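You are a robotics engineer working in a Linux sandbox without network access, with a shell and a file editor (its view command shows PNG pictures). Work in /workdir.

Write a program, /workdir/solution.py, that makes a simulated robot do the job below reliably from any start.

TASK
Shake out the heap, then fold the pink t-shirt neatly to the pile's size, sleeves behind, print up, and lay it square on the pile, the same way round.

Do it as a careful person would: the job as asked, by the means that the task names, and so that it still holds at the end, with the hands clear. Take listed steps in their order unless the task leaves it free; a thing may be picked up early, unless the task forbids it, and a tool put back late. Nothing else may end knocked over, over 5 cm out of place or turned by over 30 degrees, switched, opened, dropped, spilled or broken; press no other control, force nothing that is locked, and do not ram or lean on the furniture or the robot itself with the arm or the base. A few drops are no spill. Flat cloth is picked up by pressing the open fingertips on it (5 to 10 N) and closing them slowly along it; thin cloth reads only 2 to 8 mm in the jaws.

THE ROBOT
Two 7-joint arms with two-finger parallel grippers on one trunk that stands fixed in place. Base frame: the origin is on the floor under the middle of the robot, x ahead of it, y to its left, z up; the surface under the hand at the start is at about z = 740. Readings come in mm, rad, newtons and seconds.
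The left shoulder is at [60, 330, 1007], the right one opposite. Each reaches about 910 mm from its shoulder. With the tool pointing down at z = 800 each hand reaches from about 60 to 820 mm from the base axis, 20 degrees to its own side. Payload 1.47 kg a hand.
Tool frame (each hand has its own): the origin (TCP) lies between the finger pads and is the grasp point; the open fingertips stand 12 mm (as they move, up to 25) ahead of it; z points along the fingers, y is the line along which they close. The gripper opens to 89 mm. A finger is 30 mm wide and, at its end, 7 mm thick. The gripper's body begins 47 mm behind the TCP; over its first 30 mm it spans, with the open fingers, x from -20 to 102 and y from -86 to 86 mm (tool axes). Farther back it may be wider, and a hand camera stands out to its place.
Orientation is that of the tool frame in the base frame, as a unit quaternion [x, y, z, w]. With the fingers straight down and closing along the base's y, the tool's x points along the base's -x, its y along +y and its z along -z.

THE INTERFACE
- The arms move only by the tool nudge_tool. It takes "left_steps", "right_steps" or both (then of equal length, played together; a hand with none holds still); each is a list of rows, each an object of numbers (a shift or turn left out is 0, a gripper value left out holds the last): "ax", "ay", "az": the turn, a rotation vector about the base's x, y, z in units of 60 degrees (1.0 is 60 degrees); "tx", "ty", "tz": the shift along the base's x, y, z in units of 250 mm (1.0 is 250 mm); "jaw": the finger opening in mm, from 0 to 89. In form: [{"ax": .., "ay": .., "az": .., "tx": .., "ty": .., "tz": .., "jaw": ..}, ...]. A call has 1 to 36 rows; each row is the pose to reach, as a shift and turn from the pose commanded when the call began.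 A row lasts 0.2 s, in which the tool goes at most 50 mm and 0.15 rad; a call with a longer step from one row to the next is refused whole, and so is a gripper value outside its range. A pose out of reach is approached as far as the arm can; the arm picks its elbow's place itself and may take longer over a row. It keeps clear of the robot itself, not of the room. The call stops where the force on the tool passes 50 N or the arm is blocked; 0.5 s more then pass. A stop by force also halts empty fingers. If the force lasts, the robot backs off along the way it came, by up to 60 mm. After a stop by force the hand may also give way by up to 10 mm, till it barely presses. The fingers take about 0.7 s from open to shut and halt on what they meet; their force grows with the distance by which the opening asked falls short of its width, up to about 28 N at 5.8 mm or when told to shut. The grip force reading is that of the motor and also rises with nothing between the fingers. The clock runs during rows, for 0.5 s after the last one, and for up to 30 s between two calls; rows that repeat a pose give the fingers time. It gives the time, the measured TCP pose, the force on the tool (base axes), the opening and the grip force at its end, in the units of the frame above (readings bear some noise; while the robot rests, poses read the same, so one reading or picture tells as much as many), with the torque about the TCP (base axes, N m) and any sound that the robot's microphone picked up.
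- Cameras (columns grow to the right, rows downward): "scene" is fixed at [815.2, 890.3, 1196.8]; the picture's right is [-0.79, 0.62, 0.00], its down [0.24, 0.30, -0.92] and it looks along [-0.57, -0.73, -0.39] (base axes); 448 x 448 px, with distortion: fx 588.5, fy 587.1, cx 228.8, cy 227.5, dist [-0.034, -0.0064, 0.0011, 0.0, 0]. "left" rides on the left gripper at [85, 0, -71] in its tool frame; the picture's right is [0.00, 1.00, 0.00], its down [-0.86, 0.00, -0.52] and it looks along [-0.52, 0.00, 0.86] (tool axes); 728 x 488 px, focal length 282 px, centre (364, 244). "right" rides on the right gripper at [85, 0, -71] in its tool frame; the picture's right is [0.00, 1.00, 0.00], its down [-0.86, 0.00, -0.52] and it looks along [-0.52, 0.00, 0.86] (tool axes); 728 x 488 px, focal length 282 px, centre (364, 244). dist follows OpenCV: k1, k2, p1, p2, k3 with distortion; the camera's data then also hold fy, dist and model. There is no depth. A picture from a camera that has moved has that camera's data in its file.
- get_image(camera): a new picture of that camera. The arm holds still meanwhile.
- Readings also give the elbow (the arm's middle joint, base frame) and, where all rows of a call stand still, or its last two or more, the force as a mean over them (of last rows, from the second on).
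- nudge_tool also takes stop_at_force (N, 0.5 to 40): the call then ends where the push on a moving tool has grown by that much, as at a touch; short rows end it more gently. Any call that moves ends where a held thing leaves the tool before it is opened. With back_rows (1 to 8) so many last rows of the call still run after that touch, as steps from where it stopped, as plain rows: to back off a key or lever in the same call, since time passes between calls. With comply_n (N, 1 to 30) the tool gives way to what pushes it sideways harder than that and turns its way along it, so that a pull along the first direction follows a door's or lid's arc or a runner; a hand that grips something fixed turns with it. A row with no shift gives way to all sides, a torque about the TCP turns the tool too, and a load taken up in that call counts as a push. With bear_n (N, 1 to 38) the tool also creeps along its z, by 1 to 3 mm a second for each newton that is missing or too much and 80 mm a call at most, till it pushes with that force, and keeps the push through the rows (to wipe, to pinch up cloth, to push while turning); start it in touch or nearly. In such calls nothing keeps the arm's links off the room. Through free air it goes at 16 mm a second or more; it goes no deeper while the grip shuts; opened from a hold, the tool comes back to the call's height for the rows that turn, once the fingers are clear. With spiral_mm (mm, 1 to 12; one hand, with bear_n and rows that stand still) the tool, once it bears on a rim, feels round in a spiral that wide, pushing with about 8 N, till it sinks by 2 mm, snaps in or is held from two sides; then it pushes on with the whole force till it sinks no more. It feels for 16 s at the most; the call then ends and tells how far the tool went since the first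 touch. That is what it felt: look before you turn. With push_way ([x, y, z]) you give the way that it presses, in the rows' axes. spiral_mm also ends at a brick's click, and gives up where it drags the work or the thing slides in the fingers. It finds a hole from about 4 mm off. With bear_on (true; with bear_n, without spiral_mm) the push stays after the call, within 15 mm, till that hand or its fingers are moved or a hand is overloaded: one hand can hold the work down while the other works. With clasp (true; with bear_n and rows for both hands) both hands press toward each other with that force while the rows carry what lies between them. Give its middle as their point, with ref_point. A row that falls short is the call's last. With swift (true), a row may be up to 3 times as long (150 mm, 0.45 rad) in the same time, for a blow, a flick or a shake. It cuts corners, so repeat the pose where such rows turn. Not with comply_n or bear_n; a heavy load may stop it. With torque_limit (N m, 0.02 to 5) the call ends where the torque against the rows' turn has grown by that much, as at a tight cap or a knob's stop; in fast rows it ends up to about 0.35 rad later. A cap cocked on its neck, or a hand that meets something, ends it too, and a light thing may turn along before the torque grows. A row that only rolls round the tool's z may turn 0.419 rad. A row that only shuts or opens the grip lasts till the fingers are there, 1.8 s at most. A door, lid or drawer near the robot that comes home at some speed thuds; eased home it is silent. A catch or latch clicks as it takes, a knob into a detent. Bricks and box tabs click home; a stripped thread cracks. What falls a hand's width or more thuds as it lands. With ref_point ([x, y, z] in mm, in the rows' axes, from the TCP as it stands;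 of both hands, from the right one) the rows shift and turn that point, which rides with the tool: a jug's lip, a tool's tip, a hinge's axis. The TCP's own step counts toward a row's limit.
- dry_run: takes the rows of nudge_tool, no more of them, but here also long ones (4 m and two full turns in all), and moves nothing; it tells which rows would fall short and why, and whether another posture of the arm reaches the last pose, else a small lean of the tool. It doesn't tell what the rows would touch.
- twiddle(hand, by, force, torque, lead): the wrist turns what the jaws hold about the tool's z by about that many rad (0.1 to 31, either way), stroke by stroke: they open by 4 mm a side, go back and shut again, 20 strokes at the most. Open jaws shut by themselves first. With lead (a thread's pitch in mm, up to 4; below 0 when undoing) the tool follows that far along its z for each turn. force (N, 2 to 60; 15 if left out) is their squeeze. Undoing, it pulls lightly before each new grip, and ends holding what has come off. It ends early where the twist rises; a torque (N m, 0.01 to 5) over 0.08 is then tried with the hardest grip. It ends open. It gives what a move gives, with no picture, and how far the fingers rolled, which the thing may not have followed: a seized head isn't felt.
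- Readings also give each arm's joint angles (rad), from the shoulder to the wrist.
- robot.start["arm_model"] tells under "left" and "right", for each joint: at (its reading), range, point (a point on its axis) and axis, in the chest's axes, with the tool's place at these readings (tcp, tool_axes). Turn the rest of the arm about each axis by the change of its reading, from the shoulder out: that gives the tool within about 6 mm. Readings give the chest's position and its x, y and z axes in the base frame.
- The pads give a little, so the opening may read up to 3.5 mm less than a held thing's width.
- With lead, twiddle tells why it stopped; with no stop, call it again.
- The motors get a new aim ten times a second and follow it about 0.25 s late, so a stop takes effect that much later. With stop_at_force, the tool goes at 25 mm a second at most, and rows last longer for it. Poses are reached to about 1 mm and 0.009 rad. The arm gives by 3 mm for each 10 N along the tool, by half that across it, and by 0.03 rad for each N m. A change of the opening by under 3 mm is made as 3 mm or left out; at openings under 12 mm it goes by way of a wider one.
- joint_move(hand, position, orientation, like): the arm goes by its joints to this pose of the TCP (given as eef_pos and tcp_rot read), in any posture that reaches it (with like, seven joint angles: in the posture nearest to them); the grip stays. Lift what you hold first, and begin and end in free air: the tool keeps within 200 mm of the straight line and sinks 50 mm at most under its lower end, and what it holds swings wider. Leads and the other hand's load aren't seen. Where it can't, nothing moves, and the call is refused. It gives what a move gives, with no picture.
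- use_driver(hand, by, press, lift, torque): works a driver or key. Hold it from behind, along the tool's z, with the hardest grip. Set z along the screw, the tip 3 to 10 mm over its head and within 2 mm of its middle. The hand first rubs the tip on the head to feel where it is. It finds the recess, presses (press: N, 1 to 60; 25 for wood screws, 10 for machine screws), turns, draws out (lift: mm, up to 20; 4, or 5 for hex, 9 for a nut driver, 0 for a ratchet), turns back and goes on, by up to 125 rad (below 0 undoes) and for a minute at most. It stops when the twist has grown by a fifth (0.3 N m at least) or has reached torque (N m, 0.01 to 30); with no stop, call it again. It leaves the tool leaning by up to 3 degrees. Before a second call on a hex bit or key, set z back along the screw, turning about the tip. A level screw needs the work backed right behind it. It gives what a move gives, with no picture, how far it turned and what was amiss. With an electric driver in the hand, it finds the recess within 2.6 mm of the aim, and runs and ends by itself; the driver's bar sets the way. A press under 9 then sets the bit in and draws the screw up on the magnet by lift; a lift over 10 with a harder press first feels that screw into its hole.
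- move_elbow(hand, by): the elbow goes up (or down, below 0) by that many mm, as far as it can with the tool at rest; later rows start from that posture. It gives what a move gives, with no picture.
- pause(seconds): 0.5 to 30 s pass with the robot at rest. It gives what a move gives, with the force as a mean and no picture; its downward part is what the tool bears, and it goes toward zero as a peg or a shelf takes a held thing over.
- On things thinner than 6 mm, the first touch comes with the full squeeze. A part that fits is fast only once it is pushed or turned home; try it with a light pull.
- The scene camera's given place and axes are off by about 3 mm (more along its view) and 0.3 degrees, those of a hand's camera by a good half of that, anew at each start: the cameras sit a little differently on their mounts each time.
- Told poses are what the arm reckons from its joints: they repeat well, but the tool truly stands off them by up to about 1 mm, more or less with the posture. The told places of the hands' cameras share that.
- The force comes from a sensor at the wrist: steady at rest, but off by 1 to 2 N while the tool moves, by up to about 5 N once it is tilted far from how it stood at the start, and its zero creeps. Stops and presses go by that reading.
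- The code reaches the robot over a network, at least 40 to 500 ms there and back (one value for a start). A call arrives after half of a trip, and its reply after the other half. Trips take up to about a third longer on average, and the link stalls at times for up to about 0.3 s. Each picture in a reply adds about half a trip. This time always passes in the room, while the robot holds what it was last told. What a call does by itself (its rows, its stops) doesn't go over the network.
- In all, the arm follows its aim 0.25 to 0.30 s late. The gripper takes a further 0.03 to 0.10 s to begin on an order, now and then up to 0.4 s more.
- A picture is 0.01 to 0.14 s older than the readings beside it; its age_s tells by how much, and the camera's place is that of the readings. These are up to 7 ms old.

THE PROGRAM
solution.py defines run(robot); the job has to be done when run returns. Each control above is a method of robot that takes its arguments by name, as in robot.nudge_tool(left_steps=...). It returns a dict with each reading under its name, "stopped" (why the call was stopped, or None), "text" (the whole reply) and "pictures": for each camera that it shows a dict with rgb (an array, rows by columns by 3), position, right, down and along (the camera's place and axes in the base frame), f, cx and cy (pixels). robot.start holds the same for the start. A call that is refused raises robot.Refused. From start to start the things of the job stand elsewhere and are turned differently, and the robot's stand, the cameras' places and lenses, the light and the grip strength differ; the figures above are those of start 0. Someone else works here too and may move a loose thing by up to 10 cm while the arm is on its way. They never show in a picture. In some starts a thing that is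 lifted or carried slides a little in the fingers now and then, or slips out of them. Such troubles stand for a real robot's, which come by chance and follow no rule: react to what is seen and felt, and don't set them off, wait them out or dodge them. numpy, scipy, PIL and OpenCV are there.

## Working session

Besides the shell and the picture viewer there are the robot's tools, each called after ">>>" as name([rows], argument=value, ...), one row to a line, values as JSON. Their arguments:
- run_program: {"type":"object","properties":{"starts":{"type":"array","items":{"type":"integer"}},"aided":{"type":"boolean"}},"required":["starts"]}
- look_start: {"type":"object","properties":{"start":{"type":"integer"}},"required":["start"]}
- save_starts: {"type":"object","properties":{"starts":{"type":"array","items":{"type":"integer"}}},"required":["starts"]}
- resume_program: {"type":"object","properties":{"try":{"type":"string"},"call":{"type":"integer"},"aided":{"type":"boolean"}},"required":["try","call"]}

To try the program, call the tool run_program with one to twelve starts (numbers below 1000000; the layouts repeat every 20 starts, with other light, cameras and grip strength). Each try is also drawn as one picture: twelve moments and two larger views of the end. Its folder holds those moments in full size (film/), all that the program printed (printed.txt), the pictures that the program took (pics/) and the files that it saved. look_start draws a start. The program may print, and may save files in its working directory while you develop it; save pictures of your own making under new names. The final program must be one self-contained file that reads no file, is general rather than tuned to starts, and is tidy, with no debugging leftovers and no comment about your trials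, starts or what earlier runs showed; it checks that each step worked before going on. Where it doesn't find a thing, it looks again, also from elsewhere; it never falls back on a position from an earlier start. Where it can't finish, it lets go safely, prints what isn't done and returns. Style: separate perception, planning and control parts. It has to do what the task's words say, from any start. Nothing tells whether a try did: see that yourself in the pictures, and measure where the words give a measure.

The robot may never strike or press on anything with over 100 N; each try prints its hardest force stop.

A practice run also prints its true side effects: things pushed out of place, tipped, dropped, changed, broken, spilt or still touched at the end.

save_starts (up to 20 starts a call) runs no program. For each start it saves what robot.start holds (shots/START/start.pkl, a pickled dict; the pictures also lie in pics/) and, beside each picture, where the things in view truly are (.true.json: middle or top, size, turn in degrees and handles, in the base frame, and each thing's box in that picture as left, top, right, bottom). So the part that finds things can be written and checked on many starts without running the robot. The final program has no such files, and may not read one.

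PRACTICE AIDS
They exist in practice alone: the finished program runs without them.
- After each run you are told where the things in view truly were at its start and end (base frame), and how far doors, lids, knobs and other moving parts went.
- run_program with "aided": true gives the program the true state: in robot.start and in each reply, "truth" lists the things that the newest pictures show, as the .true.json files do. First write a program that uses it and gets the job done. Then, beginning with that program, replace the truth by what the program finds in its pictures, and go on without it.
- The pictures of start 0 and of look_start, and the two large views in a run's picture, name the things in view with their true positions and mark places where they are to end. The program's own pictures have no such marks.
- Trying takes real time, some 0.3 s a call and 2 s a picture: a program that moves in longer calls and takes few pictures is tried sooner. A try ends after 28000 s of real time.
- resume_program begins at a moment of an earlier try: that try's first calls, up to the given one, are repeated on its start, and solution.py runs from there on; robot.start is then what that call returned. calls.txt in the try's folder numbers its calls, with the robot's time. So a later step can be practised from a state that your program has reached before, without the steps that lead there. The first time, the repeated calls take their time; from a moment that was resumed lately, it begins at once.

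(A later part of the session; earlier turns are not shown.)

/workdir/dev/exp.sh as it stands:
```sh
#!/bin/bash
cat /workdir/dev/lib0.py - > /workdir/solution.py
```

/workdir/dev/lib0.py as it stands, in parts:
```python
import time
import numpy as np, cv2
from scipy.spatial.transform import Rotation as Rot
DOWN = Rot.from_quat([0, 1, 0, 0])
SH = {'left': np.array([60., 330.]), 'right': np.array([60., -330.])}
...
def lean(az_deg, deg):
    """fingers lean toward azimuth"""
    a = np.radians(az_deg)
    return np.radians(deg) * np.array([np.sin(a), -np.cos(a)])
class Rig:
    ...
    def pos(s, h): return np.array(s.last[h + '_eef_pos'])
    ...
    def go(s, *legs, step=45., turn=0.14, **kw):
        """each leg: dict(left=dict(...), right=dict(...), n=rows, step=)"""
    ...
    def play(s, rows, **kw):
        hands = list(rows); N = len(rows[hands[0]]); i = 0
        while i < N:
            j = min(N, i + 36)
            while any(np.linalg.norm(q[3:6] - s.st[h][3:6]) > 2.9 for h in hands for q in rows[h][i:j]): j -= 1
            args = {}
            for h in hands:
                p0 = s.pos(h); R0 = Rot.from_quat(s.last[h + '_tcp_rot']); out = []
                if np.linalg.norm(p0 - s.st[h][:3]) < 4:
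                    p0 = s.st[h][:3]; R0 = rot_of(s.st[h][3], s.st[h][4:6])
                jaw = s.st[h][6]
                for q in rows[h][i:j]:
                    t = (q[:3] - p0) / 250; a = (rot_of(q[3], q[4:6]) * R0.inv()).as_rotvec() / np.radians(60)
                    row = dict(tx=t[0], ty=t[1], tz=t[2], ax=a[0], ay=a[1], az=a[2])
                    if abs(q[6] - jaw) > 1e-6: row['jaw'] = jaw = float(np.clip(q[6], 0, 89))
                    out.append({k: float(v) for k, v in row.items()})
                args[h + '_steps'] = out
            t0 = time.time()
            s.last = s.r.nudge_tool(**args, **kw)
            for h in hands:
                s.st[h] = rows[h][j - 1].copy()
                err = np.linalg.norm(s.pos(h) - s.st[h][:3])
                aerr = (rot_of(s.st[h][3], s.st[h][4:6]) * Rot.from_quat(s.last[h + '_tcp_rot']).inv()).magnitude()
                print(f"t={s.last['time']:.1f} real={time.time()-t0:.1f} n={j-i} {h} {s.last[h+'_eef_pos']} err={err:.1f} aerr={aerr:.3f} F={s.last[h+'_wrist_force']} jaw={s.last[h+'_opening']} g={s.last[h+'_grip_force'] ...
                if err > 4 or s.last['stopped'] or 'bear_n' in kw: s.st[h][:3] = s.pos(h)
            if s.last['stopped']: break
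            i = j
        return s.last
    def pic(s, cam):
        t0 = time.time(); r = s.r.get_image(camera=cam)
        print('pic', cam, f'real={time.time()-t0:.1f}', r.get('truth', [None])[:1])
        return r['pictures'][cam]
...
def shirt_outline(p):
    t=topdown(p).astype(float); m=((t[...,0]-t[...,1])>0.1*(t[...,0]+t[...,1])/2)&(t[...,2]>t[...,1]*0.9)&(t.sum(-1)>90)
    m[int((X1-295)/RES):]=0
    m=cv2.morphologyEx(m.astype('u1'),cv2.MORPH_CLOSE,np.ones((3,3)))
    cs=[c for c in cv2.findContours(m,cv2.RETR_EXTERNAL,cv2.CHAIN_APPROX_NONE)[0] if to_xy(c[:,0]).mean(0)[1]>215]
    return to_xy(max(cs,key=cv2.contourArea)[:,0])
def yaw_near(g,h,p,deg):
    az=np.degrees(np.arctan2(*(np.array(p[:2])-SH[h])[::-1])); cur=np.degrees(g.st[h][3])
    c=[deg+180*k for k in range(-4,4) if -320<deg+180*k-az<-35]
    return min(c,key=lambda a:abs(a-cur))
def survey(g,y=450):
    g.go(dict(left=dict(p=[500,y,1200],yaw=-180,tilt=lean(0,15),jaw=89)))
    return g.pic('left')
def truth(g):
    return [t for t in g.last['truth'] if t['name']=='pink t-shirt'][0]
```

>>> run_program(starts=[0,3,1,6], aided=true)

```text
start 0: the program ran to its end; ended at 33 s after 17 calls; force stops 0; side effects: none; picture: runs/004_start0/film.png
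truly, at the start (base frame, mm): pink t-shirt middle [530.0, 390.0, 765.0], its own corners (two of the hem, then the upper outer ends) [[517.0, 361.0, 741.0], [546.0, 286.0, 741.0], [504.0, 313.0, 745.0], [540.0, 450.0, 748.0]], the middle of its top edge [452.0, 316.0, 742.0], 25% lying open; folded pink t-shirt middle [501.0, 77.0, 770.0], turned -98.0 degrees; folded pink t-shirt middle [506.0, 81.0, 750.0], turned -101.0 degrees
truly, at the end (base frame, mm): pink t-shirt middle [477.0, 334.0, 758.0], its own corners (two of the hem, then the upper outer ends) [[533.0, 381.0, 774.0], [539.0, 439.0, 742.0], [466.0, 458.0, 741.0], [506.0, 228.0, 762.0]], the middle of its top edge [420.0, 370.0, 772.0], 32% lying open; folded pink t-shirt middle [501.0, 77.0, 770.0], turned -98.0 degrees; folded pink t-shirt middle [506.0, 81.0, 750.0], turned -101.0 degrees
=49.8 g=0.1 stop=stopped in row 1 (left hand): the force on the tool changed by as much as was asked; the commanded pose now lies on the row's line, as far along as the tool got pics=[]
t=17.3 real=30.2 n=4 left [536.8, 502.2, 766.5] err=1.9 aerr=0.006 F=[-1.4, 0.0, 6.8] jaw=4.2 g=28.0 stop=None pics=[]
t=21.5 real=46.8 n=14 left [484.8, 428.4, 1300.4] err=50.5 aerr=0.006 F=[-0.1, 0.0, -0.5] jaw=4.2 g=27.2 stop=None pics=[]
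t=21.5 real=46.8 n=14 right [445.6, -127.5, 1049.5] err=8.7 aerr=0.127 F=[-0.3, -3.4, 2.3] jaw=88.9 g=0.0 stop=None pics=[]
pic right real=3.6 [{'name': 'pink t-shirt', 'centre': [484.0, 393.0, 1106.0], 'corners': [[393.0, 433.0, 1047.0], [452.0, 337.0, 932.0], [576.0, 383.0, 998.0], [507.0, 473.0, 1086.0]], 'top_z': 1301.0, 'own_corners': [[507.0, 473.0, 1086.0], [540.0, 348.0, 925.0], [468.0, 335.0, 911.0], [496.0, 412.0, 1256.0]], 'lies_open': 0.14, 'neck': [425.0, 431.0, 1089.0]}]
pic left real=2.9 [{'name': 'pink t-shirt', 'centre': [484.0, 393.0, 1105.0], 'corners': [[393.0, 432.0, 1047.0], [453.0, 338.0, 931.0], [575.0, 387.0, 998.0], [501.0, 474.0, 1087.0]], 'top_z': 1301.0, 'own_corners': [[501.0, 474.0, 1087.0], [540.0, 351.0, 925.0], [469.0, 336.0, 911.0], [496.0, 412.0, 1256.0]], 'lies_open': 0.13, 'neck': [425.0, 431.0, 1089.0]}]
t=24.4 real=21.3 n=8 left [479.6, 419.7, 1304.5] err=45.5 aerr=0.003 F=[-0.1, -0.2, -0.5] jaw=4.2 g=27.9 stop=None pics=[]
pic right real=2.8 [{'name': 'pink t-shirt', 'centre': [479.0, 388.0, 1110.0], 'corners': [[385.0, 425.0, 1052.0], [451.0, 335.0, 1002.0], [570.0, 383.0, 1002.0], [501.0, 469.0, 1092.0]], 'top_z': 1306.0, 'own_corners': [[501.0, 469.0, 1092.0], [535.0, 349.0, 928.0], [465.0, 335.0, 914.0], [491.0, 404.0, 1260.0]], 'lies_open': 0.13, 'neck': [419.0, 424.0, 1093.0]}]
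t=26.6 real=17.7 n=25 left [478.4, 646.1, 1230.7] err=572.9 aerr=0.008 F=[-0.1, -0.1, -0.5] jaw=4.2 g=27.6 stop=None pics=[]
t=30.0 real=28.5 n=11 left [479.4, 279.7, 900.1] err=0.7 aerr=0.003 F=[-0.2, -0.1, -0.2] jaw=4.2 g=28.5 stop=None pics=[]
t=33.0 real=14.2 n=12 left [500.4, 449.3, 1200.3] err=0.9 aerr=0.009 F=[-0.1, 0.0, 0.2] jaw=88.9 g=0.1 stop=None pics=[]
pic left real=1.8 [{'name': 'pink t-shirt', 'centre': [477.0, 334.0, 758.0], 'corners': [[381.0, 351.0, 747.0], [499.0, 164.0, 781.0], [586.0, 399.0, 758.0], [464.0, 469.0, 750.0]], 'top_z': 795.0, 'own_corners': [[533.0, 381.0, 774.0], [539.0, 439.0, 742.0], [466.0, 458.0, 741.0], [506.0, 228.0, 762.0]], 'lies_open': 0.32, 'neck': [420.0, 370.0, 772.0]}]

start 3: the program ran to its end; ended at 30 s after 17 calls; force stops 0; side effects: none; picture: runs/004_start3/film.png
truly, at the start (base frame, mm): pink t-shirt middle [516.0, 376.0, 763.0], its own corners (two of the hem, then the upper outer ends) [[427.0, 393.0, 742.0], [468.0, 311.0, 755.0], [533.0, 274.0, 750.0], [524.0, 483.0, 741.0]], the middle of its top edge [601.0, 303.0, 753.0], 24% lying open; folded pink t-shirt middle [509.0, 62.0, 770.0], turned -84.0 degrees; folded pink t-shirt middle [515.0, 70.0, 750.0], turned -87.0 degrees
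truly, at the end (base frame, mm): pink t-shirt middle [481.0, 259.0, 771.0], its own corners (two of the hem, then the upper outer ends) [[406.0, 279.0, 742.0], [475.0, 207.0, 742.0], [530.0, 319.0, 741.0], [467.0, 352.0, 748.0]], the middle of its top edge [503.0, 334.0, 759.0], 21% lying open; folded pink t-shirt middle [509.0, 62.0, 770.0], turned -84.0 degrees; folded pink t-shirt middle [515.0, 70.0, 750.0], turned -87.0 degrees
.9 stop=stopped in row 1 (left hand): the force on the tool changed by as much as was asked; the commanded pose now lies on the row's line, as far along as the tool got pics=[]
t=15.6 real=32.2 n=4 left [523.5, 477.8, 768.6] err=1.7 aerr=0.005 F=[-0.4, -0.8, 6.5] jaw=6.5 g=15.2 stop=None pics=[]
t=19.1 real=39.9 n=14 left [483.3, 426.0, 1302.5] err=48.0 aerr=0.006 F=[-0.1, -0.4, -0.5] jaw=6.1 g=14.2 stop=None pics=[]
t=19.1 real=39.9 n=14 right [445.6, -127.2, 1050.0] err=8.4 aerr=0.127 F=[-0.5, 0.1, 0.2] jaw=88.9 g=0.1 stop=None pics=[]
pic right real=3.1 [{'name': 'pink t-shirt', 'centre': [479.0, 386.0, 1203.0], 'corners': [[381.0, 403.0, 1164.0], [498.0, 309.0, 1169.0], [563.0, 396.0, 1145.0], [462.0, 444.0, 1283.0]], 'top_z': 1303.0, 'own_corners': [[410.0, 404.0, 1118.0], [456.0, 335.0, 1146.0], [530.0, 383.0, 1070.0], [484.0, 428.0, 1281.0]], 'lies_open': 0.13, 'neck': [507.0, 430.0, 1111.0]}]
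pic left real=2.2 [{'name': 'pink t-shirt', 'centre': [479.0, 385.0, 1202.0], 'corners': [[381.0, 401.0, 1163.0], [498.0, 311.0, 1167.0], [562.0, 391.0, 1145.0], [461.0, 445.0, 1281.0]], 'top_z': 1302.0, 'own_corners': [[411.0, 403.0, 1117.0], [456.0, 334.0, 1145.0], [530.0, 382.0, 1069.0], [484.0, 428.0, 1280.0]], 'lies_open': 0.12, 'neck': [506.0, 429.0, 1110.0]}]
t=21.9 real=23.3 n=8 left [479.0, 419.8, 1304.6] err=45.4 aerr=0.003 F=[-0.1, -0.1, -0.4] jaw=6.1 g=14.7 stop=None pics=[]
pic right real=1.8 [{'name': 'pink t-shirt', 'centre': [475.0, 380.0, 1206.0], 'corners': [[378.0, 397.0, 1165.0], [495.0, 304.0, 1171.0], [559.0, 392.0, 1148.0], [457.0, 438.0, 1285.0]], 'top_z': 1306.0, 'own_corners': [[409.0, 399.0, 1120.0], [453.0, 328.0, 1148.0], [527.0, 379.0, 1073.0], [480.0, 422.0, 1283.0]], 'lies_open': 0.12, 'neck': [501.0, 425.0, 1114.0]}]
t=24.0 real=18.0 n=25 left [478.7, 635.7, 1235.3] err=569.9 aerr=0.002 F=[-0.2, -0.3, -0.3] jaw=6.1 g=14.9 stop=None pics=[]
t=27.2 real=26.9 n=11 left [480.4, 279.4, 900.1] err=0.7 aerr=0.005 F=[0.1, -0.2, 0.0] jaw=6.1 g=14.1 stop=None pics=[]
t=30.0 real=15.1 n=11 left [501.0, 450.0, 1199.5] err=1.1 aerr=0.006 F=[0.2, -0.2, 0.4] jaw=88.5 g=0.0 stop=None pics=[]
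pic left real=1.2 [{'name': 'pink t-shirt', 'centre': [481.0, 259.0, 771.0], 'corners': [[375.0, 223.0, 741.0], [514.0, 174.0, 742.0], [566.0, 295.0, 742.0], [463.0, 367.0, 751.0]], 'top_z': 838.0, 'own_corners': [[406.0, 279.0, 742.0], [475.0, 207.0, 742.0], [530.0, 319.0, 741.0], [467.0, 352.0, 748.0]], 'lies_open': 0.21, 'neck': [503.0, 334.0, 759.0]}]

start 1: the program ran to its end; ended at 38 s after 17 calls; force stops 0; side effects: none; picture: runs/004_start1/film.png
truly, at the start (base frame, mm): pink t-shirt middle [517.0, 373.0, 765.0], its own corners (two of the hem, then the upper outer ends) [[538.0, 396.0, 741.0], [536.0, 476.0, 741.0], [567.0, 437.0, 745.0], [488.0, 319.0, 748.0]], the middle of its top edge [615.0, 417.0, 742.0], 25% lying open; folded pink t-shirt middle [455.0, 70.0, 770.0], turned -81.0 degrees; folded pink t-shirt middle [459.0, 79.0, 750.0], turned -84.0 degrees
truly, at the end (base frame, mm): pink t-shirt middle [499.0, 422.0, 756.0], its own corners (two of the hem, then the upper outer ends) [[456.0, 399.0, 741.0], [469.0, 614.0, 742.0], [549.0, 604.0, 745.0], [463.0, 286.0, 741.0]], the middle of its top edge [539.0, 389.0, 742.0], 44% lying open; folded pink t-shirt middle [455.0, 70.0, 770.0], turned -81.0 degrees; folded pink t-shirt middle [459.0, 79.0, 750.0], turned -84.0 degrees
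0.3, 2.5] jaw=49.7 g=0.5 stop=stopped in row 1 (left hand): the force on the tool changed by as much as was asked; the commanded pose now lies on the row's line, as far along as the tool got pics=[]
t=20.6 real=75.3 n=4 left [478.9, 262.2, 765.8] err=1.9 aerr=0.004 F=[-0.9, -0.6, 7.6] jaw=4.3 g=6.3 stop=None pics=[]
t=25.1 real=41.3 n=14 left [478.2, 406.2, 1306.4] err=45.8 aerr=0.002 F=[-0.3, -0.3, 0.2] jaw=4.3 g=6.5 stop=None pics=[]
t=25.1 real=41.3 n=14 right [449.4, -119.7, 1049.6] err=0.8 aerr=0.004 F=[0.2, -0.3, 0.5] jaw=88.7 g=0.1 stop=None pics=[]
pic right real=2.4 [{'name': 'pink t-shirt', 'centre': [490.0, 435.0, 1100.0], 'corners': [[429.0, 385.0, 1073.0], [527.0, 352.0, 1043.0], [547.0, 461.0, 925.0], [421.0, 490.0, 996.0]], 'top_z': 1304.0, 'own_corners': [[429.0, 385.0, 1073.0], [462.0, 496.0, 916.0], [535.0, 471.0, 905.0], [455.0, 421.0, 1263.0]], 'lies_open': 0.12, 'neck': [504.0, 373.0, 1085.0]}]
pic left real=2.2 [{'name': 'pink t-shirt', 'centre': [490.0, 433.0, 1100.0], 'corners': [[427.0, 384.0, 1073.0], [524.0, 349.0, 1044.0], [547.0, 456.0, 925.0], [424.0, 491.0, 995.0]], 'top_z': 1304.0, 'own_corners': [[427.0, 384.0, 1073.0], [465.0, 495.0, 916.0], [536.0, 466.0, 905.0], [455.0, 422.0, 1263.0]], 'lies_open': 0.12, 'neck': [502.0, 371.0, 1086.0]}]
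t=28.8 real=24.8 n=8 left [479.9, 419.2, 1304.3] err=45.7 aerr=0.005 F=[-0.2, 0.0, 0.0] jaw=4.3 g=5.8 stop=None pics=[]
pic right real=2.7 [{'name': 'pink t-shirt', 'centre': [492.0, 449.0, 1097.0], 'corners': [[432.0, 399.0, 1070.0], [527.0, 367.0, 1040.0], [549.0, 476.0, 923.0], [423.0, 504.0, 993.0]], 'top_z': 1302.0, 'own_corners': [[432.0, 399.0, 1070.0], [464.0, 513.0, 914.0], [539.0, 487.0, 903.0], [457.0, 434.0, 1261.0]], 'lies_open': 0.13, 'neck': [504.0, 388.0, 1082.0]}]
t=30.9 real=13.2 n=25 left [478.9, 634.9, 1233.7] err=568.2 aerr=0.006 F=[-0.1, -0.1, 0.1] jaw=4.3 g=6.2 stop=None pics=[]
t=34.8 real=21.1 n=11 left [480.2, 280.4, 900.3] err=0.5 aerr=0.005 F=[0.3, 0.1, -0.2] jaw=4.3 g=5.1 stop=None pics=[]
t=38.3 real=10.2 n=10 left [500.0, 450.0, 1200.8] err=0.8 aerr=0.005 F=[0.0, 0.0, 0.4] jaw=88.7 g=0.1 stop=None pics=[]
pic left real=1.7 [{'name': 'pink t-shirt', 'centre': [499.0, 422.0, 756.0], 'corners': [[455.0, 227.0, 753.0], [509.0, 259.0, 753.0], [549.0, 604.0, 745.0], [465.0, 611.0, 752.0]], 'top_z': 792.0, 'own_corners': [[456.0, 399.0, 741.0], [469.0, 614.0, 742.0], [549.0, 604.0, 745.0], [463.0, 286.0, 741.0]], 'lies_open': 0.44, 'neck': [539.0, 389.0, 742.0]}]

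start 6: the program ran to its end; ended at 32 s after 17 calls; force stops 0; side effects: none; picture: runs/004_start6/film.png
truly, at the start (base frame, mm): pink t-shirt middle [525.0, 390.0, 763.0], its own corners (two of the hem, then the upper outer ends) [[579.0, 463.0, 742.0], [487.0, 461.0, 755.0], [426.0, 419.0, 750.0], [618.0, 336.0, 741.0]], the middle of its top edge [423.0, 345.0, 753.0], 24% lying open; folded pink t-shirt middle [496.0, 95.0, 770.0], turned -107.0 degrees; folded pink t-shirt middle [500.0, 97.0, 750.0], turned -110.0 degrees
truly, at the end (base frame, mm): pink t-shirt middle [485.0, 323.0, 763.0], its own corners (two of the hem, then the upper outer ends) [[470.0, 316.0, 781.0], [398.0, 287.0, 744.0], [473.0, 390.0, 741.0], [443.0, 425.0, 761.0]], the middle of its top edge [488.0, 441.0, 744.0], 27% lying open; folded pink t-shirt middle [496.0, 95.0, 770.0], turned -107.0 degrees; folded pink t-shirt middle [500.0, 97.0, 750.0], turned -110.0 degrees
.1] jaw=49.6 g=0.0 stop=stopped in row 1 (left hand): the force on the tool changed by as much as was asked; the commanded pose now lies on the row's line, as far along as the tool got pics=[]
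t=17.2 real=34.4 n=4 left [547.1, 493.2, 767.6] err=2.2 aerr=0.009 F=[1.1, -0.6, 5.1] jaw=4.4 g=27.8 stop=None pics=[]
t=20.7 real=36.3 n=14 left [483.9, 427.6, 1300.9] err=49.8 aerr=0.006 F=[0.1, -0.3, -0.4] jaw=4.4 g=28.0 stop=None pics=[]
t=20.7 real=36.3 n=14 right [445.4, -126.9, 1049.6] err=8.3 aerr=0.126 F=[-0.1, -0.1, 0.4] jaw=88.8 g=0.1 stop=None pics=[]
pic right real=3.7 [{'name': 'pink t-shirt', 'centre': [480.0, 387.0, 1128.0], 'corners': [[435.0, 352.0, 1106.0], [498.0, 302.0, 974.0], [534.0, 438.0, 980.0], [395.0, 447.0, 1171.0]], 'top_z': 1320.0, 'own_corners': [[502.0, 412.0, 1262.0], [389.0, 439.0, 1168.0], [472.0, 335.0, 955.0], [418.0, 416.0, 1036.0]], 'lies_open': 0.12, 'neck': [496.0, 403.0, 984.0]}]
pic left real=2.8 [{'name': 'pink t-shirt', 'centre': [479.0, 388.0, 1128.0], 'corners': [[435.0, 353.0, 1114.0], [486.0, 303.0, 974.0], [535.0, 435.0, 980.0], [397.0, 450.0, 1171.0]], 'top_z': 1321.0, 'own_corners': [[502.0, 412.0, 1262.0], [391.0, 441.0, 1168.0], [461.0, 337.0, 956.0], [423.0, 428.0, 1037.0]], 'lies_open': 0.12, 'neck': [494.0, 403.0, 984.0]}]
t=23.3 real=17.4 n=8 left [480.3, 419.9, 1304.4] err=45.6 aerr=0.002 F=[0.2, -0.3, -0.4] jaw=4.4 g=28.3 stop=None pics=[]
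pic right real=2.3 [{'name': 'pink t-shirt', 'centre': [477.0, 380.0, 1132.0], 'corners': [[389.0, 437.0, 1174.0], [438.0, 341.0, 1117.0], [498.0, 297.0, 978.0], [528.0, 435.0, 985.0]], 'top_z': 1324.0, 'own_corners': [[498.0, 405.0, 1266.0], [383.0, 428.0, 1171.0], [469.0, 328.0, 959.0], [413.0, 406.0, 1041.0]], 'lies_open': 0.12, 'neck': [492.0, 398.0, 988.0]}]
t=25.4 real=15.1 n=25 left [478.2, 646.4, 1231.5] err=573.7 aerr=0.008 F=[0.0, -0.1, -0.5] jaw=4.4 g=28.0 stop=None pics=[]
t=28.6 real=26.4 n=11 left [480.4, 279.4, 899.3] err=1.0 aerr=0.009 F=[0.2, 0.0, 0.2] jaw=4.4 g=28.0 stop=None pics=[]
t=31.4 real=14.4 n=11 left [500.9, 449.6, 1199.7] err=1.0 aerr=0.008 F=[0.3, -0.1, 0.1] jaw=88.8 g=0.2 stop=None pics=[]
pic left real=1.4 [{'name': 'pink t-shirt', 'centre': [485.0, 323.0, 763.0], 'corners': [[431.0, 416.0, 762.0], [425.0, 206.0, 747.0], [534.0, 212.0, 771.0], [538.0, 468.0, 760.0]], 'top_z': 801.0, 'own_corners': [[470.0, 316.0, 781.0], [398.0, 287.0, 744.0], [473.0, 390.0, 741.0], [443.0, 425.0, 761.0]], 'lies_open': 0.27, 'neck': [488.0, 441.0, 744.0]}]
```

```bash
cd /workdir; cat > dev/mont.py <<'E'
import sys,glob,cv2,numpy as np
def mont(files,cols,w,out,labels=None):
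    ims=[]
    for k,f in enumerate(files):
        im=cv2.imread(f) if isinstance(f,str) else f
        im=cv2.resize(im,(w,int(im.shape[0]*w/im.shape[1])),interpolation=cv2.INTER_AREA if im.shape[1]>w else cv2.INTER_CUBIC)
        lab=labels[k] if labels else (f.replace('runs/','').replace('/pics','').replace('.png','').replace('start','s') if isinstance(f,str) else '')
        cv2.putText(im,lab,(3,14),0,0.45,(0,0,0),3); cv2.putText(im,lab,(3,14),0,0.45,(0,255,255),1); ims.append(im)
    h=max(i.shape[0] for i in ims); ims=[cv2.copyMakeBorder(i,0,h-i.shape[0],0,0,0) for i in ims]
    while len(ims)%cols: ims.append(np.zeros_like(ims[0]))
    cv2.imwrite(out,np.vstack([np.hstack(ims[r:r+cols]) for r in range(0,len(ims),cols)]))
if __name__=='__main__':
    mont(sys.argv[3:],int(sys.argv[1]),int(sys.argv[2]),'/workdir/view/m.png')
E
ls runs/004_start0/pics | grep png; python3 dev/mont.py 4 400 $(for s in 0 1 3 6; do ls runs/004_start$s/pics/*.png | grep -v 000_ | sed -n '2p;3p;4p;6p'; done); cut -c1-200 runs/004_start1/printed.txt | grep -v ^pic
```

```text
000_left.png
000_right.png
000_scene.png
005_left.png
007_left.png
013_right.png
014_left.png
016_right.png
022_left.png
t=2.4 real=2.2 n=5 right [400.3, -199.9, 1049.9] err=0.3 aerr=0.000 F=[0.3, 0.0, 0.3] jaw=88.7 g=0.0 stop=None pics=[]
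t=7.3 real=4.7 n=21 left [493.5, 452.4, 1184.3] err=0.3 aerr=0.002 F=[0.1, 0.0, 0.0] jaw=88.7 g=0.0 stop=None pics=[]
t=8.3 real=2.5 n=2 left [500.2, 449.9, 1200.1] err=0.2 aerr=0.006 F=[0.0, 0.0, 0.7] jaw=88.7 g=0.0 stop=None pics=[]
[516.21971496 375.39786223] [472.  245.5] -108.79955554570593
t=11.7 real=3.4 n=12 left [477.0, 261.7, 784.8] err=1.2 aerr=0.004 F=[0.3, -0.4, 0.4] jaw=49.7 g=0.0 stop=None pics=[]
t=13.8 real=14.1 n=1 left [478.9, 262.1, 763.9] err=18.9 aerr=0.004 F=[-0.5, 0.3, 2.5] jaw=49.7 g=0.5 stop=stopped in row 1 (left hand): the force on the tool changed by as much as was asked; the comm
t=20.6 real=75.3 n=4 left [478.9, 262.2, 765.8] err=1.9 aerr=0.004 F=[-0.9, -0.6, 7.6] jaw=4.3 g=6.3 stop=None pics=[]
t=25.1 real=41.3 n=14 left [478.2, 406.2, 1306.4] err=45.8 aerr=0.002 F=[-0.3, -0.3, 0.2] jaw=4.3 g=6.5 stop=None pics=[]
t=25.1 real=41.3 n=14 right [449.4, -119.7, 1049.6] err=0.8 aerr=0.004 F=[0.2, -0.3, 0.5] jaw=88.7 g=0.1 stop=None pics=[]
t=28.8 real=24.8 n=8 left [479.9, 419.2, 1304.3] err=45.7 aerr=0.005 F=[-0.2, 0.0, 0.0] jaw=4.3 g=5.8 stop=None pics=[]
t=30.9 real=13.2 n=25 left [478.9, 634.9, 1233.7] err=568.2 aerr=0.006 F=[-0.1, -0.1, 0.1] jaw=4.3 g=6.2 stop=None pics=[]
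t=34.8 real=21.1 n=11 left [480.2, 280.4, 900.3] err=0.5 aerr=0.005 F=[0.3, 0.1, -0.2] jaw=4.3 g=5.1 stop=None pics=[]
t=38.3 real=10.2 n=10 left [500.0, 450.0, 1200.8] err=0.8 aerr=0.005 F=[0.0, 0.0, 0.4] jaw=88.7 g=0.1 stop=None pics=[]
```

View /workdir/view/m.png

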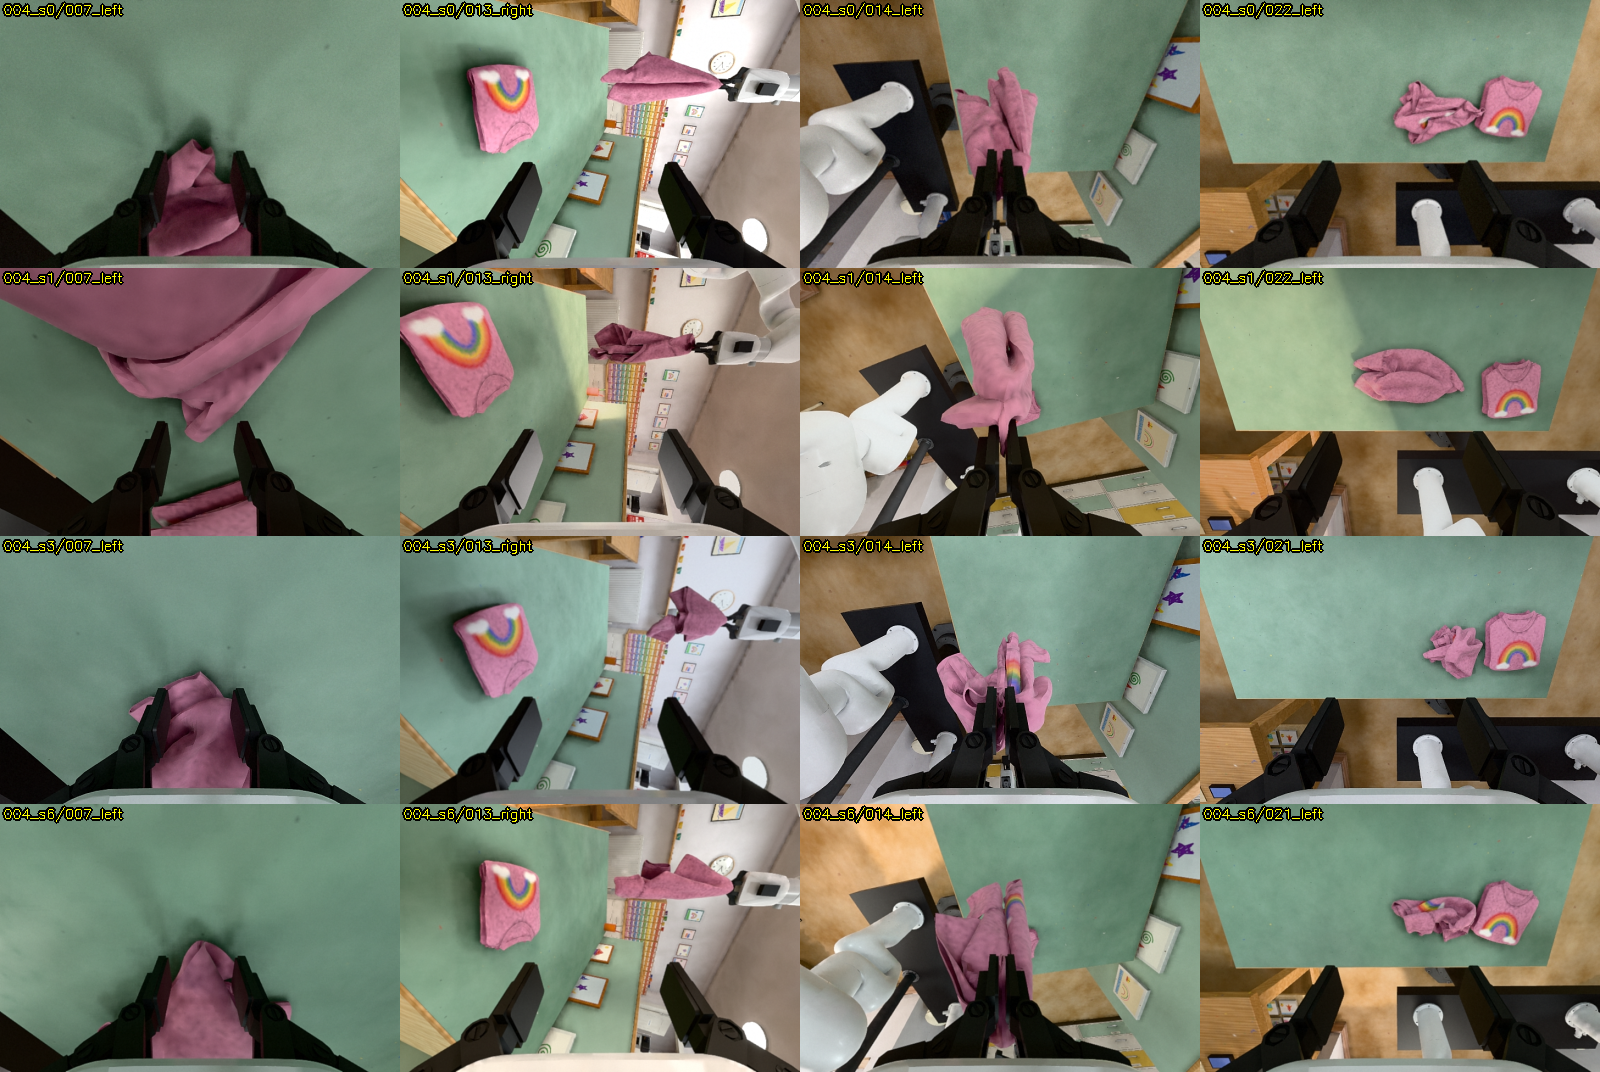

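```bash
cd /workdir; python3 - <<'E'
import cv2,numpy as np
a=cv2.imread('runs/004_start1/pics/022_left.png')[110:270,260:640]
b=cv2.imread('runs/004_start0/pics/022_left.png')[120:280,290:670]
cv2.imwrite('view/m.png',cv2.resize(np.vstack([a,b]),None,fx=3,fy=3,interpolation=cv2.INTER_CUBIC))
E
```

```text
(no output)
```

View /workdir/view/m.png

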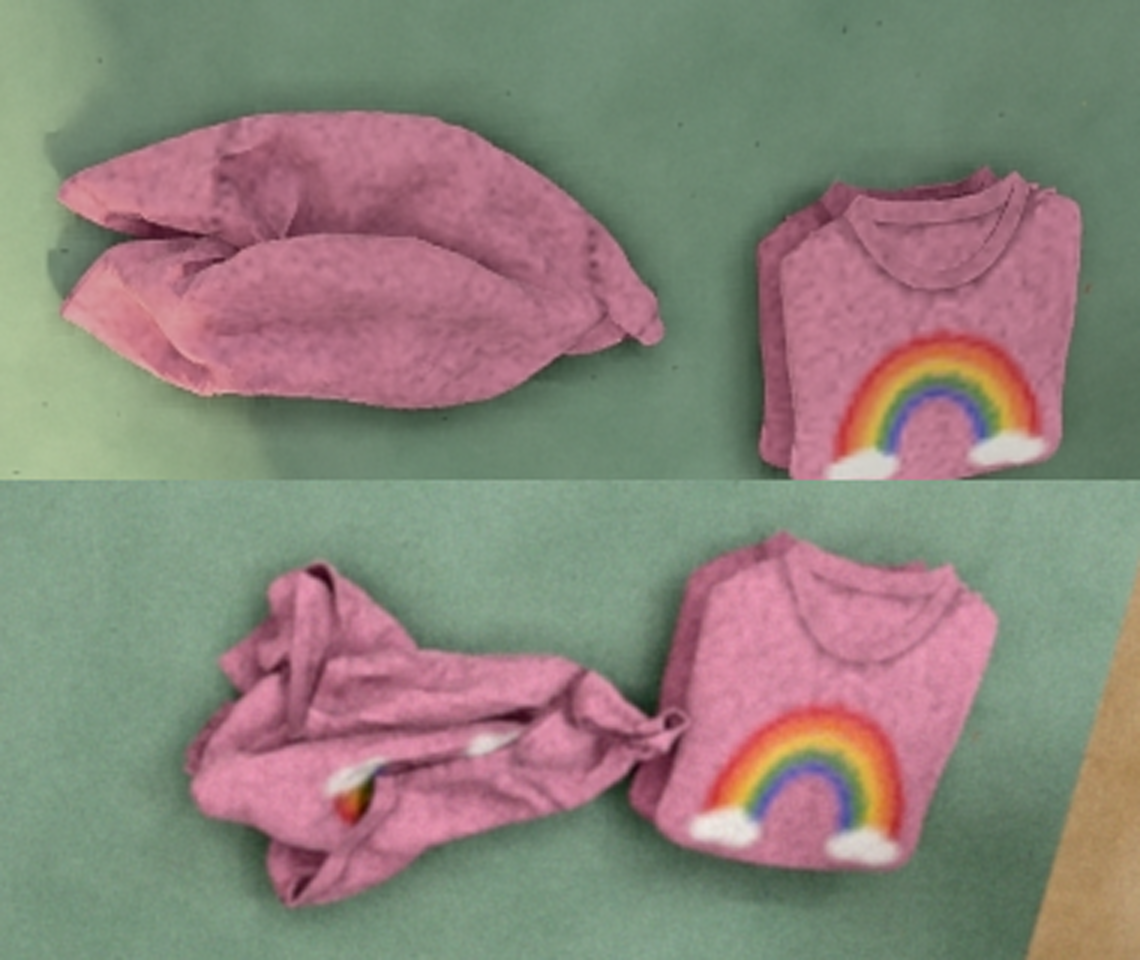

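```bash
cd /workdir; python3 - <<'E'
s=open('dev/lib0.py').read()
s=s.replace('import time\n','import time\nLOG=open("log.txt","w")\ndef log(*a): print(*a,file=LOG,flush=True)\n',1)
s=s.replace('print(f"t=','log(f"t=').replace(" stop={s.last['stopped']} pics={list(s.last.get('pictures',{}))}\")"," stop={str(s.last['stopped'])[:60]}\")\n                if err>4 and not s.last['stopped']: log('   TEXT',[l for l in s.last['text'].split(chr(10)) if not l.startswith(('left_','right_','chest','time'))], s.last[h+'_joint angles'])")
s=s.replace("print('pic', cam, f'real={time.time()-t0:.1f}', r.get('truth', [None])[:1])","s.last=r; log('pic', cam, [{k:t[k] for k in ('own_corners','neck','lies_open')} for t in r.get('truth',[]) if 'neck' in t])")
s+='''
def side(az,deg): return dict(yaw=az-180,tilt=lean(az,deg))
def dirn(az): return np.array([np.cos(np.radians(az)),np.sin(np.radians(az)),0])
def first_grasp(g):
    o = shirt_outline(survey(g)); c=o.mean(0)
    tip=o[np.argmax(np.linalg.norm(o-c,axis=1))]; u=(tip-c)/np.linalg.norm(tip-c)
    p=tip-u*10
    yaw=yaw_near(g,'left',p,np.degrees(np.arctan2(u[1],u[0])))
    g.go(dict(left=dict(p=[*p,860],yaw=yaw,tilt=[0,0],jaw=45)),dict(left=dict(p=[*p,775])))
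    g.go(dict(left=dict(p=[*p,745])),stop_at_force=5)
    g.go(dict(left=dict(jaw=0),n=2),bear_n=6)
    return p
'''
open('dev/lib0.py','w').write(s)
E
dev/exp.sh <<'E'
AZ={'left':-60,'right':65}
HOLD=np.array([430,330,1380.])
def air(g,h,k):
    a=AZ[h]
    T=truth(g); q=np.array(T['own_corners'][k])
    g.go({h:dict(p=q-dirn(a)*230+[0,0,60],jaw=89,**side(a,80))}); g.pic(h)
    q=np.array(truth(g)['own_corners'][k])
    g.go({h:dict(p=q-dirn(a)*110+[0,0,10])}); g.pic(h)
    q=np.array(truth(g)['own_corners'][k])
    g.go({h:dict(p=q+[0,0,8]+dirn(a)*3),'step':25},{h:dict(jaw=0),'n':1}); g.pic(h)
def run(robot):
    g = Rig(robot)
    g.go(dict(right=dict(p=[380,-100,1050],**side(65,40))))
    p=first_grasp(g)
    g.go(dict(left=dict(p=[*p,900])),dict(left=dict(p=HOLD,**side(-60,80)),right=dict(p=[330,50,1100],**side(65,80))),dict(left={},n=4))
    g.pic('right')
    T=truth(g); k=int(np.argmin([T['own_corners'][i][2] for i in (0,1)]))
    air(g,'right',k)
    g.go(dict(left=dict(p=[450,500,1300]),right=dict(p=[420,300,1300])),dict(left=dict(jaw=89),n=1))
    g.go(dict(left=dict(p=[350,600,1250]),right=dict(p=HOLD)),dict(left={},n=4))
    g.pic('left')
    air(g,'left',1-k)
    g.go(dict(left=dict(p=[450,490,1250],**side(-80,60)),right=dict(p=[450,310,1250],**side(80,60))))
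    g.pic('left'); g.pic('right')
    g.go(dict(left=dict(p=[450,650,1250])),stop_at_force=3)
    g.pic('left'); g.pic('right')
    w=g.pos('left')[1]-310-10
    def both(x,z,**k): return dict(left=dict(p=[x,310+w,z]),right=dict(p=[x,310,z]),**k)
    g.go(*[both(450,z,n=1) for z in (1150,1150,1250,1250,1150,1150,1250,1250)],swift=True)
    g.pic('left')
    g.go(both(600,1200),both(600,1060),both(330,800))
    g.go(dict(left=dict(jaw=50),right=dict(jaw=50),n=1),dict(left=dict(d=[0,40,60]),right=dict(d=[0,-40,60])),dict(right=dict(p=[350,0,1000])))
    survey(g)
E
```

```text
(no output)
```

>>> run_program(starts=[0,3,1,6,2,8], aided=true)

```text
start 0: the program crashed; ended at 10 s after 4 calls; force stops 0; side effects: none; picture: runs/005_start0/film.png
truly, at the start (base frame, mm): pink t-shirt middle [530.0, 390.0, 765.0], its own corners (two of the hem, then the upper outer ends) [[517.0, 361.0, 741.0], [546.0, 286.0, 741.0], [504.0, 313.0, 745.0], [540.0, 450.0, 748.0]], the middle of its top edge [452.0, 316.0, 742.0], 25% lying open; folded pink t-shirt middle [501.0, 77.0, 770.0], turned -98.0 degrees; folded pink t-shirt middle [506.0, 81.0, 750.0], turned -101.0 degrees
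truly, at the end (base frame, mm): pink t-shirt middle [530.0, 390.0, 765.0], its own corners (two of the hem, then the upper outer ends) [[517.0, 361.0, 741.0], [546.0, 286.0, 741.0], [504.0, 313.0, 745.0], [540.0, 450.0, 748.0]], the middle of its top edge [452.0, 316.0, 742.0], 25% lying open; folded pink t-shirt middle [501.0, 77.0, 770.0], turned -98.0 degrees; folded pink t-shirt middle [506.0, 81.0, 750.0], turned -101.0 degrees
Traceback (most recent call last):
  File "solution.py", line 131, in run
    p=first_grasp(g)
  File "solution.py", line 114, in first_grasp
    g.go(dict(left=dict(p=[*p,860],yaw=yaw,tilt=[0,0],jaw=45)),dict(left=dict(p=[*p,775])))
    ~~~~^^^^^^^^^^^^^^^^^^^^^^^^^^^^^^^^^^^^^^^^^^^^^^^^^^^^^^^^^^^^^^^^^^^^^^^^^^^^^^^^^^^
  File "solution.py", line 47, in go
    return s.play(rows, **kw)
           ~~~~~~^^^^^^^^^^^^
  File "solution.py", line 55, in play
    p0 = s.pos(h); R0 = Rot.from_quat(s.last[h + '_tcp_rot']); out = []
  File "solution.py", line 25, in pos
    def pos(s, h): return np.array(s.last[h + '_eef_pos'])
                                   ~~~~~~^^^^^^^^^^^^^^^^
KeyError: 'left_eef_pos'

start 3: the program crashed; ended at 10 s after 4 calls; force stops 0; side effects: none; picture: runs/005_start3/film.png
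truly, at the start (base frame, mm): pink t-shirt middle [516.0, 376.0, 763.0], its own corners (two of the hem, then the upper outer ends) [[427.0, 393.0, 742.0], [468.0, 311.0, 755.0], [533.0, 274.0, 750.0], [524.0, 483.0, 741.0]], the middle of its top edge [601.0, 303.0, 753.0], 24% lying open; folded pink t-shirt middle [509.0, 62.0, 770.0], turned -84.0 degrees; folded pink t-shirt middle [515.0, 70.0, 750.0], turned -87.0 degrees
truly, at the end (base frame, mm): pink t-shirt middle [516.0, 376.0, 763.0], its own corners (two of the hem, then the upper outer ends) [[427.0, 393.0, 742.0], [468.0, 311.0, 755.0], [533.0, 274.0, 750.0], [524.0, 483.0, 741.0]], the middle of its top edge [601.0, 303.0, 753.0], 24% lying open; folded pink t-shirt middle [509.0, 62.0, 770.0], turned -84.0 degrees; folded pink t-shirt middle [515.0, 70.0, 750.0], turned -87.0 degrees
Traceback (most recent call last):
  File "solution.py", line 131, in run
    p=first_grasp(g)
  File "solution.py", line 114, in first_grasp
    g.go(dict(left=dict(p=[*p,860],yaw=yaw,tilt=[0,0],jaw=45)),dict(left=dict(p=[*p,775])))
    ~~~~^^^^^^^^^^^^^^^^^^^^^^^^^^^^^^^^^^^^^^^^^^^^^^^^^^^^^^^^^^^^^^^^^^^^^^^^^^^^^^^^^^^
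  File "solution.py", line 47, in go
    return s.play(rows, **kw)
           ~~~~~~^^^^^^^^^^^^
  File "solution.py", line 55, in play
    p0 = s.pos(h); R0 = Rot.from_quat(s.last[h + '_tcp_rot']); out = []
  File "solution.py", line 25, in pos
    def pos(s, h): return np.array(s.last[h + '_eef_pos'])
                                   ~~~~~~^^^^^^^^^^^^^^^^
KeyError: 'left_eef_pos'

start 1: the program crashed; ended at 10 s after 4 calls; force stops 0; side effects: none; picture: runs/005_start1/film.png
truly, at the start (base frame, mm): pink t-shirt middle [517.0, 373.0, 765.0], its own corners (two of the hem, then the upper outer ends) [[538.0, 396.0, 741.0], [536.0, 476.0, 741.0], [567.0, 437.0, 745.0], [488.0, 319.0, 748.0]], the middle of its top edge [615.0, 417.0, 742.0], 25% lying open; folded pink t-shirt middle [455.0, 70.0, 770.0], turned -81.0 degrees; folded pink t-shirt middle [459.0, 79.0, 750.0], turned -84.0 degrees
truly, at the end (base frame, mm): pink t-shirt middle [517.0, 373.0, 765.0], its own corners (two of the hem, then the upper outer ends) [[538.0, 396.0, 741.0], [536.0, 476.0, 741.0], [567.0, 437.0, 745.0], [488.0, 319.0, 748.0]], the middle of its top edge [615.0, 417.0, 742.0], 25% lying open; folded pink t-shirt middle [455.0, 70.0, 770.0], turned -81.0 degrees; folded pink t-shirt middle [459.0, 79.0, 750.0], turned -84.0 degrees
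Traceback (most recent call last):
  File "solution.py", line 131, in run
    p=first_grasp(g)
  File "solution.py", line 114, in first_grasp
    g.go(dict(left=dict(p=[*p,860],yaw=yaw,tilt=[0,0],jaw=45)),dict(left=dict(p=[*p,775])))
    ~~~~^^^^^^^^^^^^^^^^^^^^^^^^^^^^^^^^^^^^^^^^^^^^^^^^^^^^^^^^^^^^^^^^^^^^^^^^^^^^^^^^^^^
  File "solution.py", line 47, in go
    return s.play(rows, **kw)
           ~~~~~~^^^^^^^^^^^^
  File "solution.py", line 55, in play
    p0 = s.pos(h); R0 = Rot.from_quat(s.last[h + '_tcp_rot']); out = []
  File "solution.py", line 25, in pos
    def pos(s, h): return np.array(s.last[h + '_eef_pos'])
                                   ~~~~~~^^^^^^^^^^^^^^^^
KeyError: 'left_eef_pos'

start 6: the program crashed; ended at 10 s after 4 calls; force stops 0; side effects: none; picture: runs/005_start6/film.png
truly, at the start (base frame, mm): pink t-shirt middle [525.0, 390.0, 763.0], its own corners (two of the hem, then the upper outer ends) [[579.0, 463.0, 742.0], [487.0, 461.0, 755.0], [426.0, 419.0, 750.0], [618.0, 336.0, 741.0]], the middle of its top edge [423.0, 345.0, 753.0], 24% lying open; folded pink t-shirt middle [496.0, 95.0, 770.0], turned -107.0 degrees; folded pink t-shirt middle [500.0, 97.0, 750.0], turned -110.0 degrees
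truly, at the end (base frame, mm): pink t-shirt middle [525.0, 390.0, 763.0], its own corners (two of the hem, then the upper outer ends) [[579.0, 463.0, 742.0], [487.0, 461.0, 755.0], [426.0, 419.0, 750.0], [618.0, 336.0, 741.0]], the middle of its top edge [423.0, 345.0, 753.0], 24% lying open; folded pink t-shirt middle [496.0, 95.0, 770.0], turned -107.0 degrees; folded pink t-shirt middle [500.0, 97.0, 750.0], turned -110.0 degrees
Traceback (most recent call last):
  File "solution.py", line 131, in run
    p=first_grasp(g)
  File "solution.py", line 114, in first_grasp
    g.go(dict(left=dict(p=[*p,860],yaw=yaw,tilt=[0,0],jaw=45)),dict(left=dict(p=[*p,775])))
    ~~~~^^^^^^^^^^^^^^^^^^^^^^^^^^^^^^^^^^^^^^^^^^^^^^^^^^^^^^^^^^^^^^^^^^^^^^^^^^^^^^^^^^^
  File "solution.py", line 47, in go
    return s.play(rows, **kw)
           ~~~~~~^^^^^^^^^^^^
  File "solution.py", line 55, in play
    p0 = s.pos(h); R0 = Rot.from_quat(s.last[h + '_tcp_rot']); out = []
  File "solution.py", line 25, in pos
    def pos(s, h): return np.array(s.last[h + '_eef_pos'])
                                   ~~~~~~^^^^^^^^^^^^^^^^
KeyError: 'left_eef_pos'

start 2: the program crashed; ended at 10 s after 4 calls; force stops 0; side effects: none; picture: runs/005_start2/film.png
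truly, at the start (base frame, mm): pink t-shirt middle [536.0, 381.0, 765.0], its own corners (two of the hem, then the upper outer ends) [[505.0, 377.0, 741.0], [456.0, 313.0, 741.0], [457.0, 362.0, 745.0], [592.0, 404.0, 748.0]], the middle of its top edge [432.0, 409.0, 742.0], 25% lying open; folded pink t-shirt middle [429.0, 29.0, 770.0], turned -95.0 degrees; folded pink t-shirt middle [434.0, 34.0, 750.0], turned -98.0 degrees
truly, at the end (base frame, mm): pink t-shirt middle [536.0, 381.0, 765.0], its own corners (two of the hem, then the upper outer ends) [[505.0, 377.0, 741.0], [456.0, 313.0, 741.0], [457.0, 362.0, 745.0], [592.0, 404.0, 748.0]], the middle of its top edge [432.0, 409.0, 742.0], 25% lying open; folded pink t-shirt middle [429.0, 29.0, 770.0], turned -95.0 degrees; folded pink t-shirt middle [434.0, 34.0, 750.0], turned -98.0 degrees
Traceback (most recent call last):
  File "solution.py", line 131, in run
    p=first_grasp(g)
  File "solution.py", line 114, in first_grasp
    g.go(dict(left=dict(p=[*p,860],yaw=yaw,tilt=[0,0],jaw=45)),dict(left=dict(p=[*p,775])))
    ~~~~^^^^^^^^^^^^^^^^^^^^^^^^^^^^^^^^^^^^^^^^^^^^^^^^^^^^^^^^^^^^^^^^^^^^^^^^^^^^^^^^^^^
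  File "solution.py", line 47, in go
    return s.play(rows, **kw)
           ~~~~~~^^^^^^^^^^^^
  File "solution.py", line 55, in play
    p0 = s.pos(h); R0 = Rot.from_quat(s.last[h + '_tcp_rot']); out = []
  File "solution.py", line 25, in pos
    def pos(s, h): return np.array(s.last[h + '_eef_pos'])
                                   ~~~~~~^^^^^^^^^^^^^^^^
KeyError: 'left_eef_pos'

start 8: the program crashed; ended at 10 s after 4 calls; force stops 0; side effects: none; picture: runs/005_start8/film.png
truly, at the start (base frame, mm): pink t-shirt middle [535.0, 382.0, 763.0], its own corners (two of the hem, then the upper outer ends) [[615.0, 338.0, 742.0], [600.0, 429.0, 755.0], [550.0, 484.0, 750.0], [495.0, 282.0, 741.0]], the middle of its top edge [475.0, 476.0, 753.0], 24% lying open; folded pink t-shirt middle [447.0, 12.0, 770.0], turned -80.0 degrees; folded pink t-shirt middle [451.0, 22.0, 750.0], turned -82.0 degrees
truly, at the end (base frame, mm): pink t-shirt middle [535.0, 382.0, 763.0], its own corners (two of the hem, then the upper outer ends) [[615.0, 338.0, 742.0], [600.0, 429.0, 755.0], [550.0, 484.0, 750.0], [495.0, 282.0, 741.0]], the middle of its top edge [475.0, 476.0, 753.0], 24% lying open; folded pink t-shirt middle [447.0, 12.0, 770.0], turned -80.0 degrees; folded pink t-shirt middle [451.0, 22.0, 750.0], turned -82.0 degrees
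Traceback (most recent call last):
  File "solution.py", line 131, in run
    p=first_grasp(g)
  File "solution.py", line 114, in first_grasp
    g.go(dict(left=dict(p=[*p,860],yaw=yaw,tilt=[0,0],jaw=45)),dict(left=dict(p=[*p,775])))
    ~~~~^^^^^^^^^^^^^^^^^^^^^^^^^^^^^^^^^^^^^^^^^^^^^^^^^^^^^^^^^^^^^^^^^^^^^^^^^^^^^^^^^^^
  File "solution.py", line 47, in go
    return s.play(rows, **kw)
           ~~~~~~^^^^^^^^^^^^
  File "solution.py", line 55, in play
    p0 = s.pos(h); R0 = Rot.from_quat(s.last[h + '_tcp_rot']); out = []
  File "solution.py", line 25, in pos
    def pos(s, h): return np.array(s.last[h + '_eef_pos'])
                                   ~~~~~~^^^^^^^^^^^^^^^^
KeyError: 'left_eef_pos'
```

```bash
cd /workdir; ls runs/005_start1; cut -c1-330 runs/005_start1/log.txt
```

```text
calls.txt
film
film.png
log.txt
pics
printed.txt
solution.py
t=3.9 real=3.7 n=16 right [380.3, -100.1, 1049.9] err=0.3 aerr=0.003 F=[0.0, 0.0, 0.3] jaw=88.7 g=0.1 stop=None
t=8.7 real=4.6 n=21 left [493.7, 452.1, 1184.1] err=0.6 aerr=0.005 F=[0.3, -0.3, 0.4] jaw=88.7 g=0.0 stop=None
t=9.7 real=2.3 n=2 left [499.7, 449.9, 1200.5] err=0.6 aerr=0.001 F=[-0.4, -0.3, 0.1] jaw=88.7 g=0.0 stop=None
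pic left [{'own_corners': [[538.0, 396.0, 741.0], [536.0, 476.0, 741.0], [567.0, 437.0, 745.0], [488.0, 319.0, 748.0]], 'neck': [615.0, 417.0, 742.0], 'lies_open': 0.25}]
```

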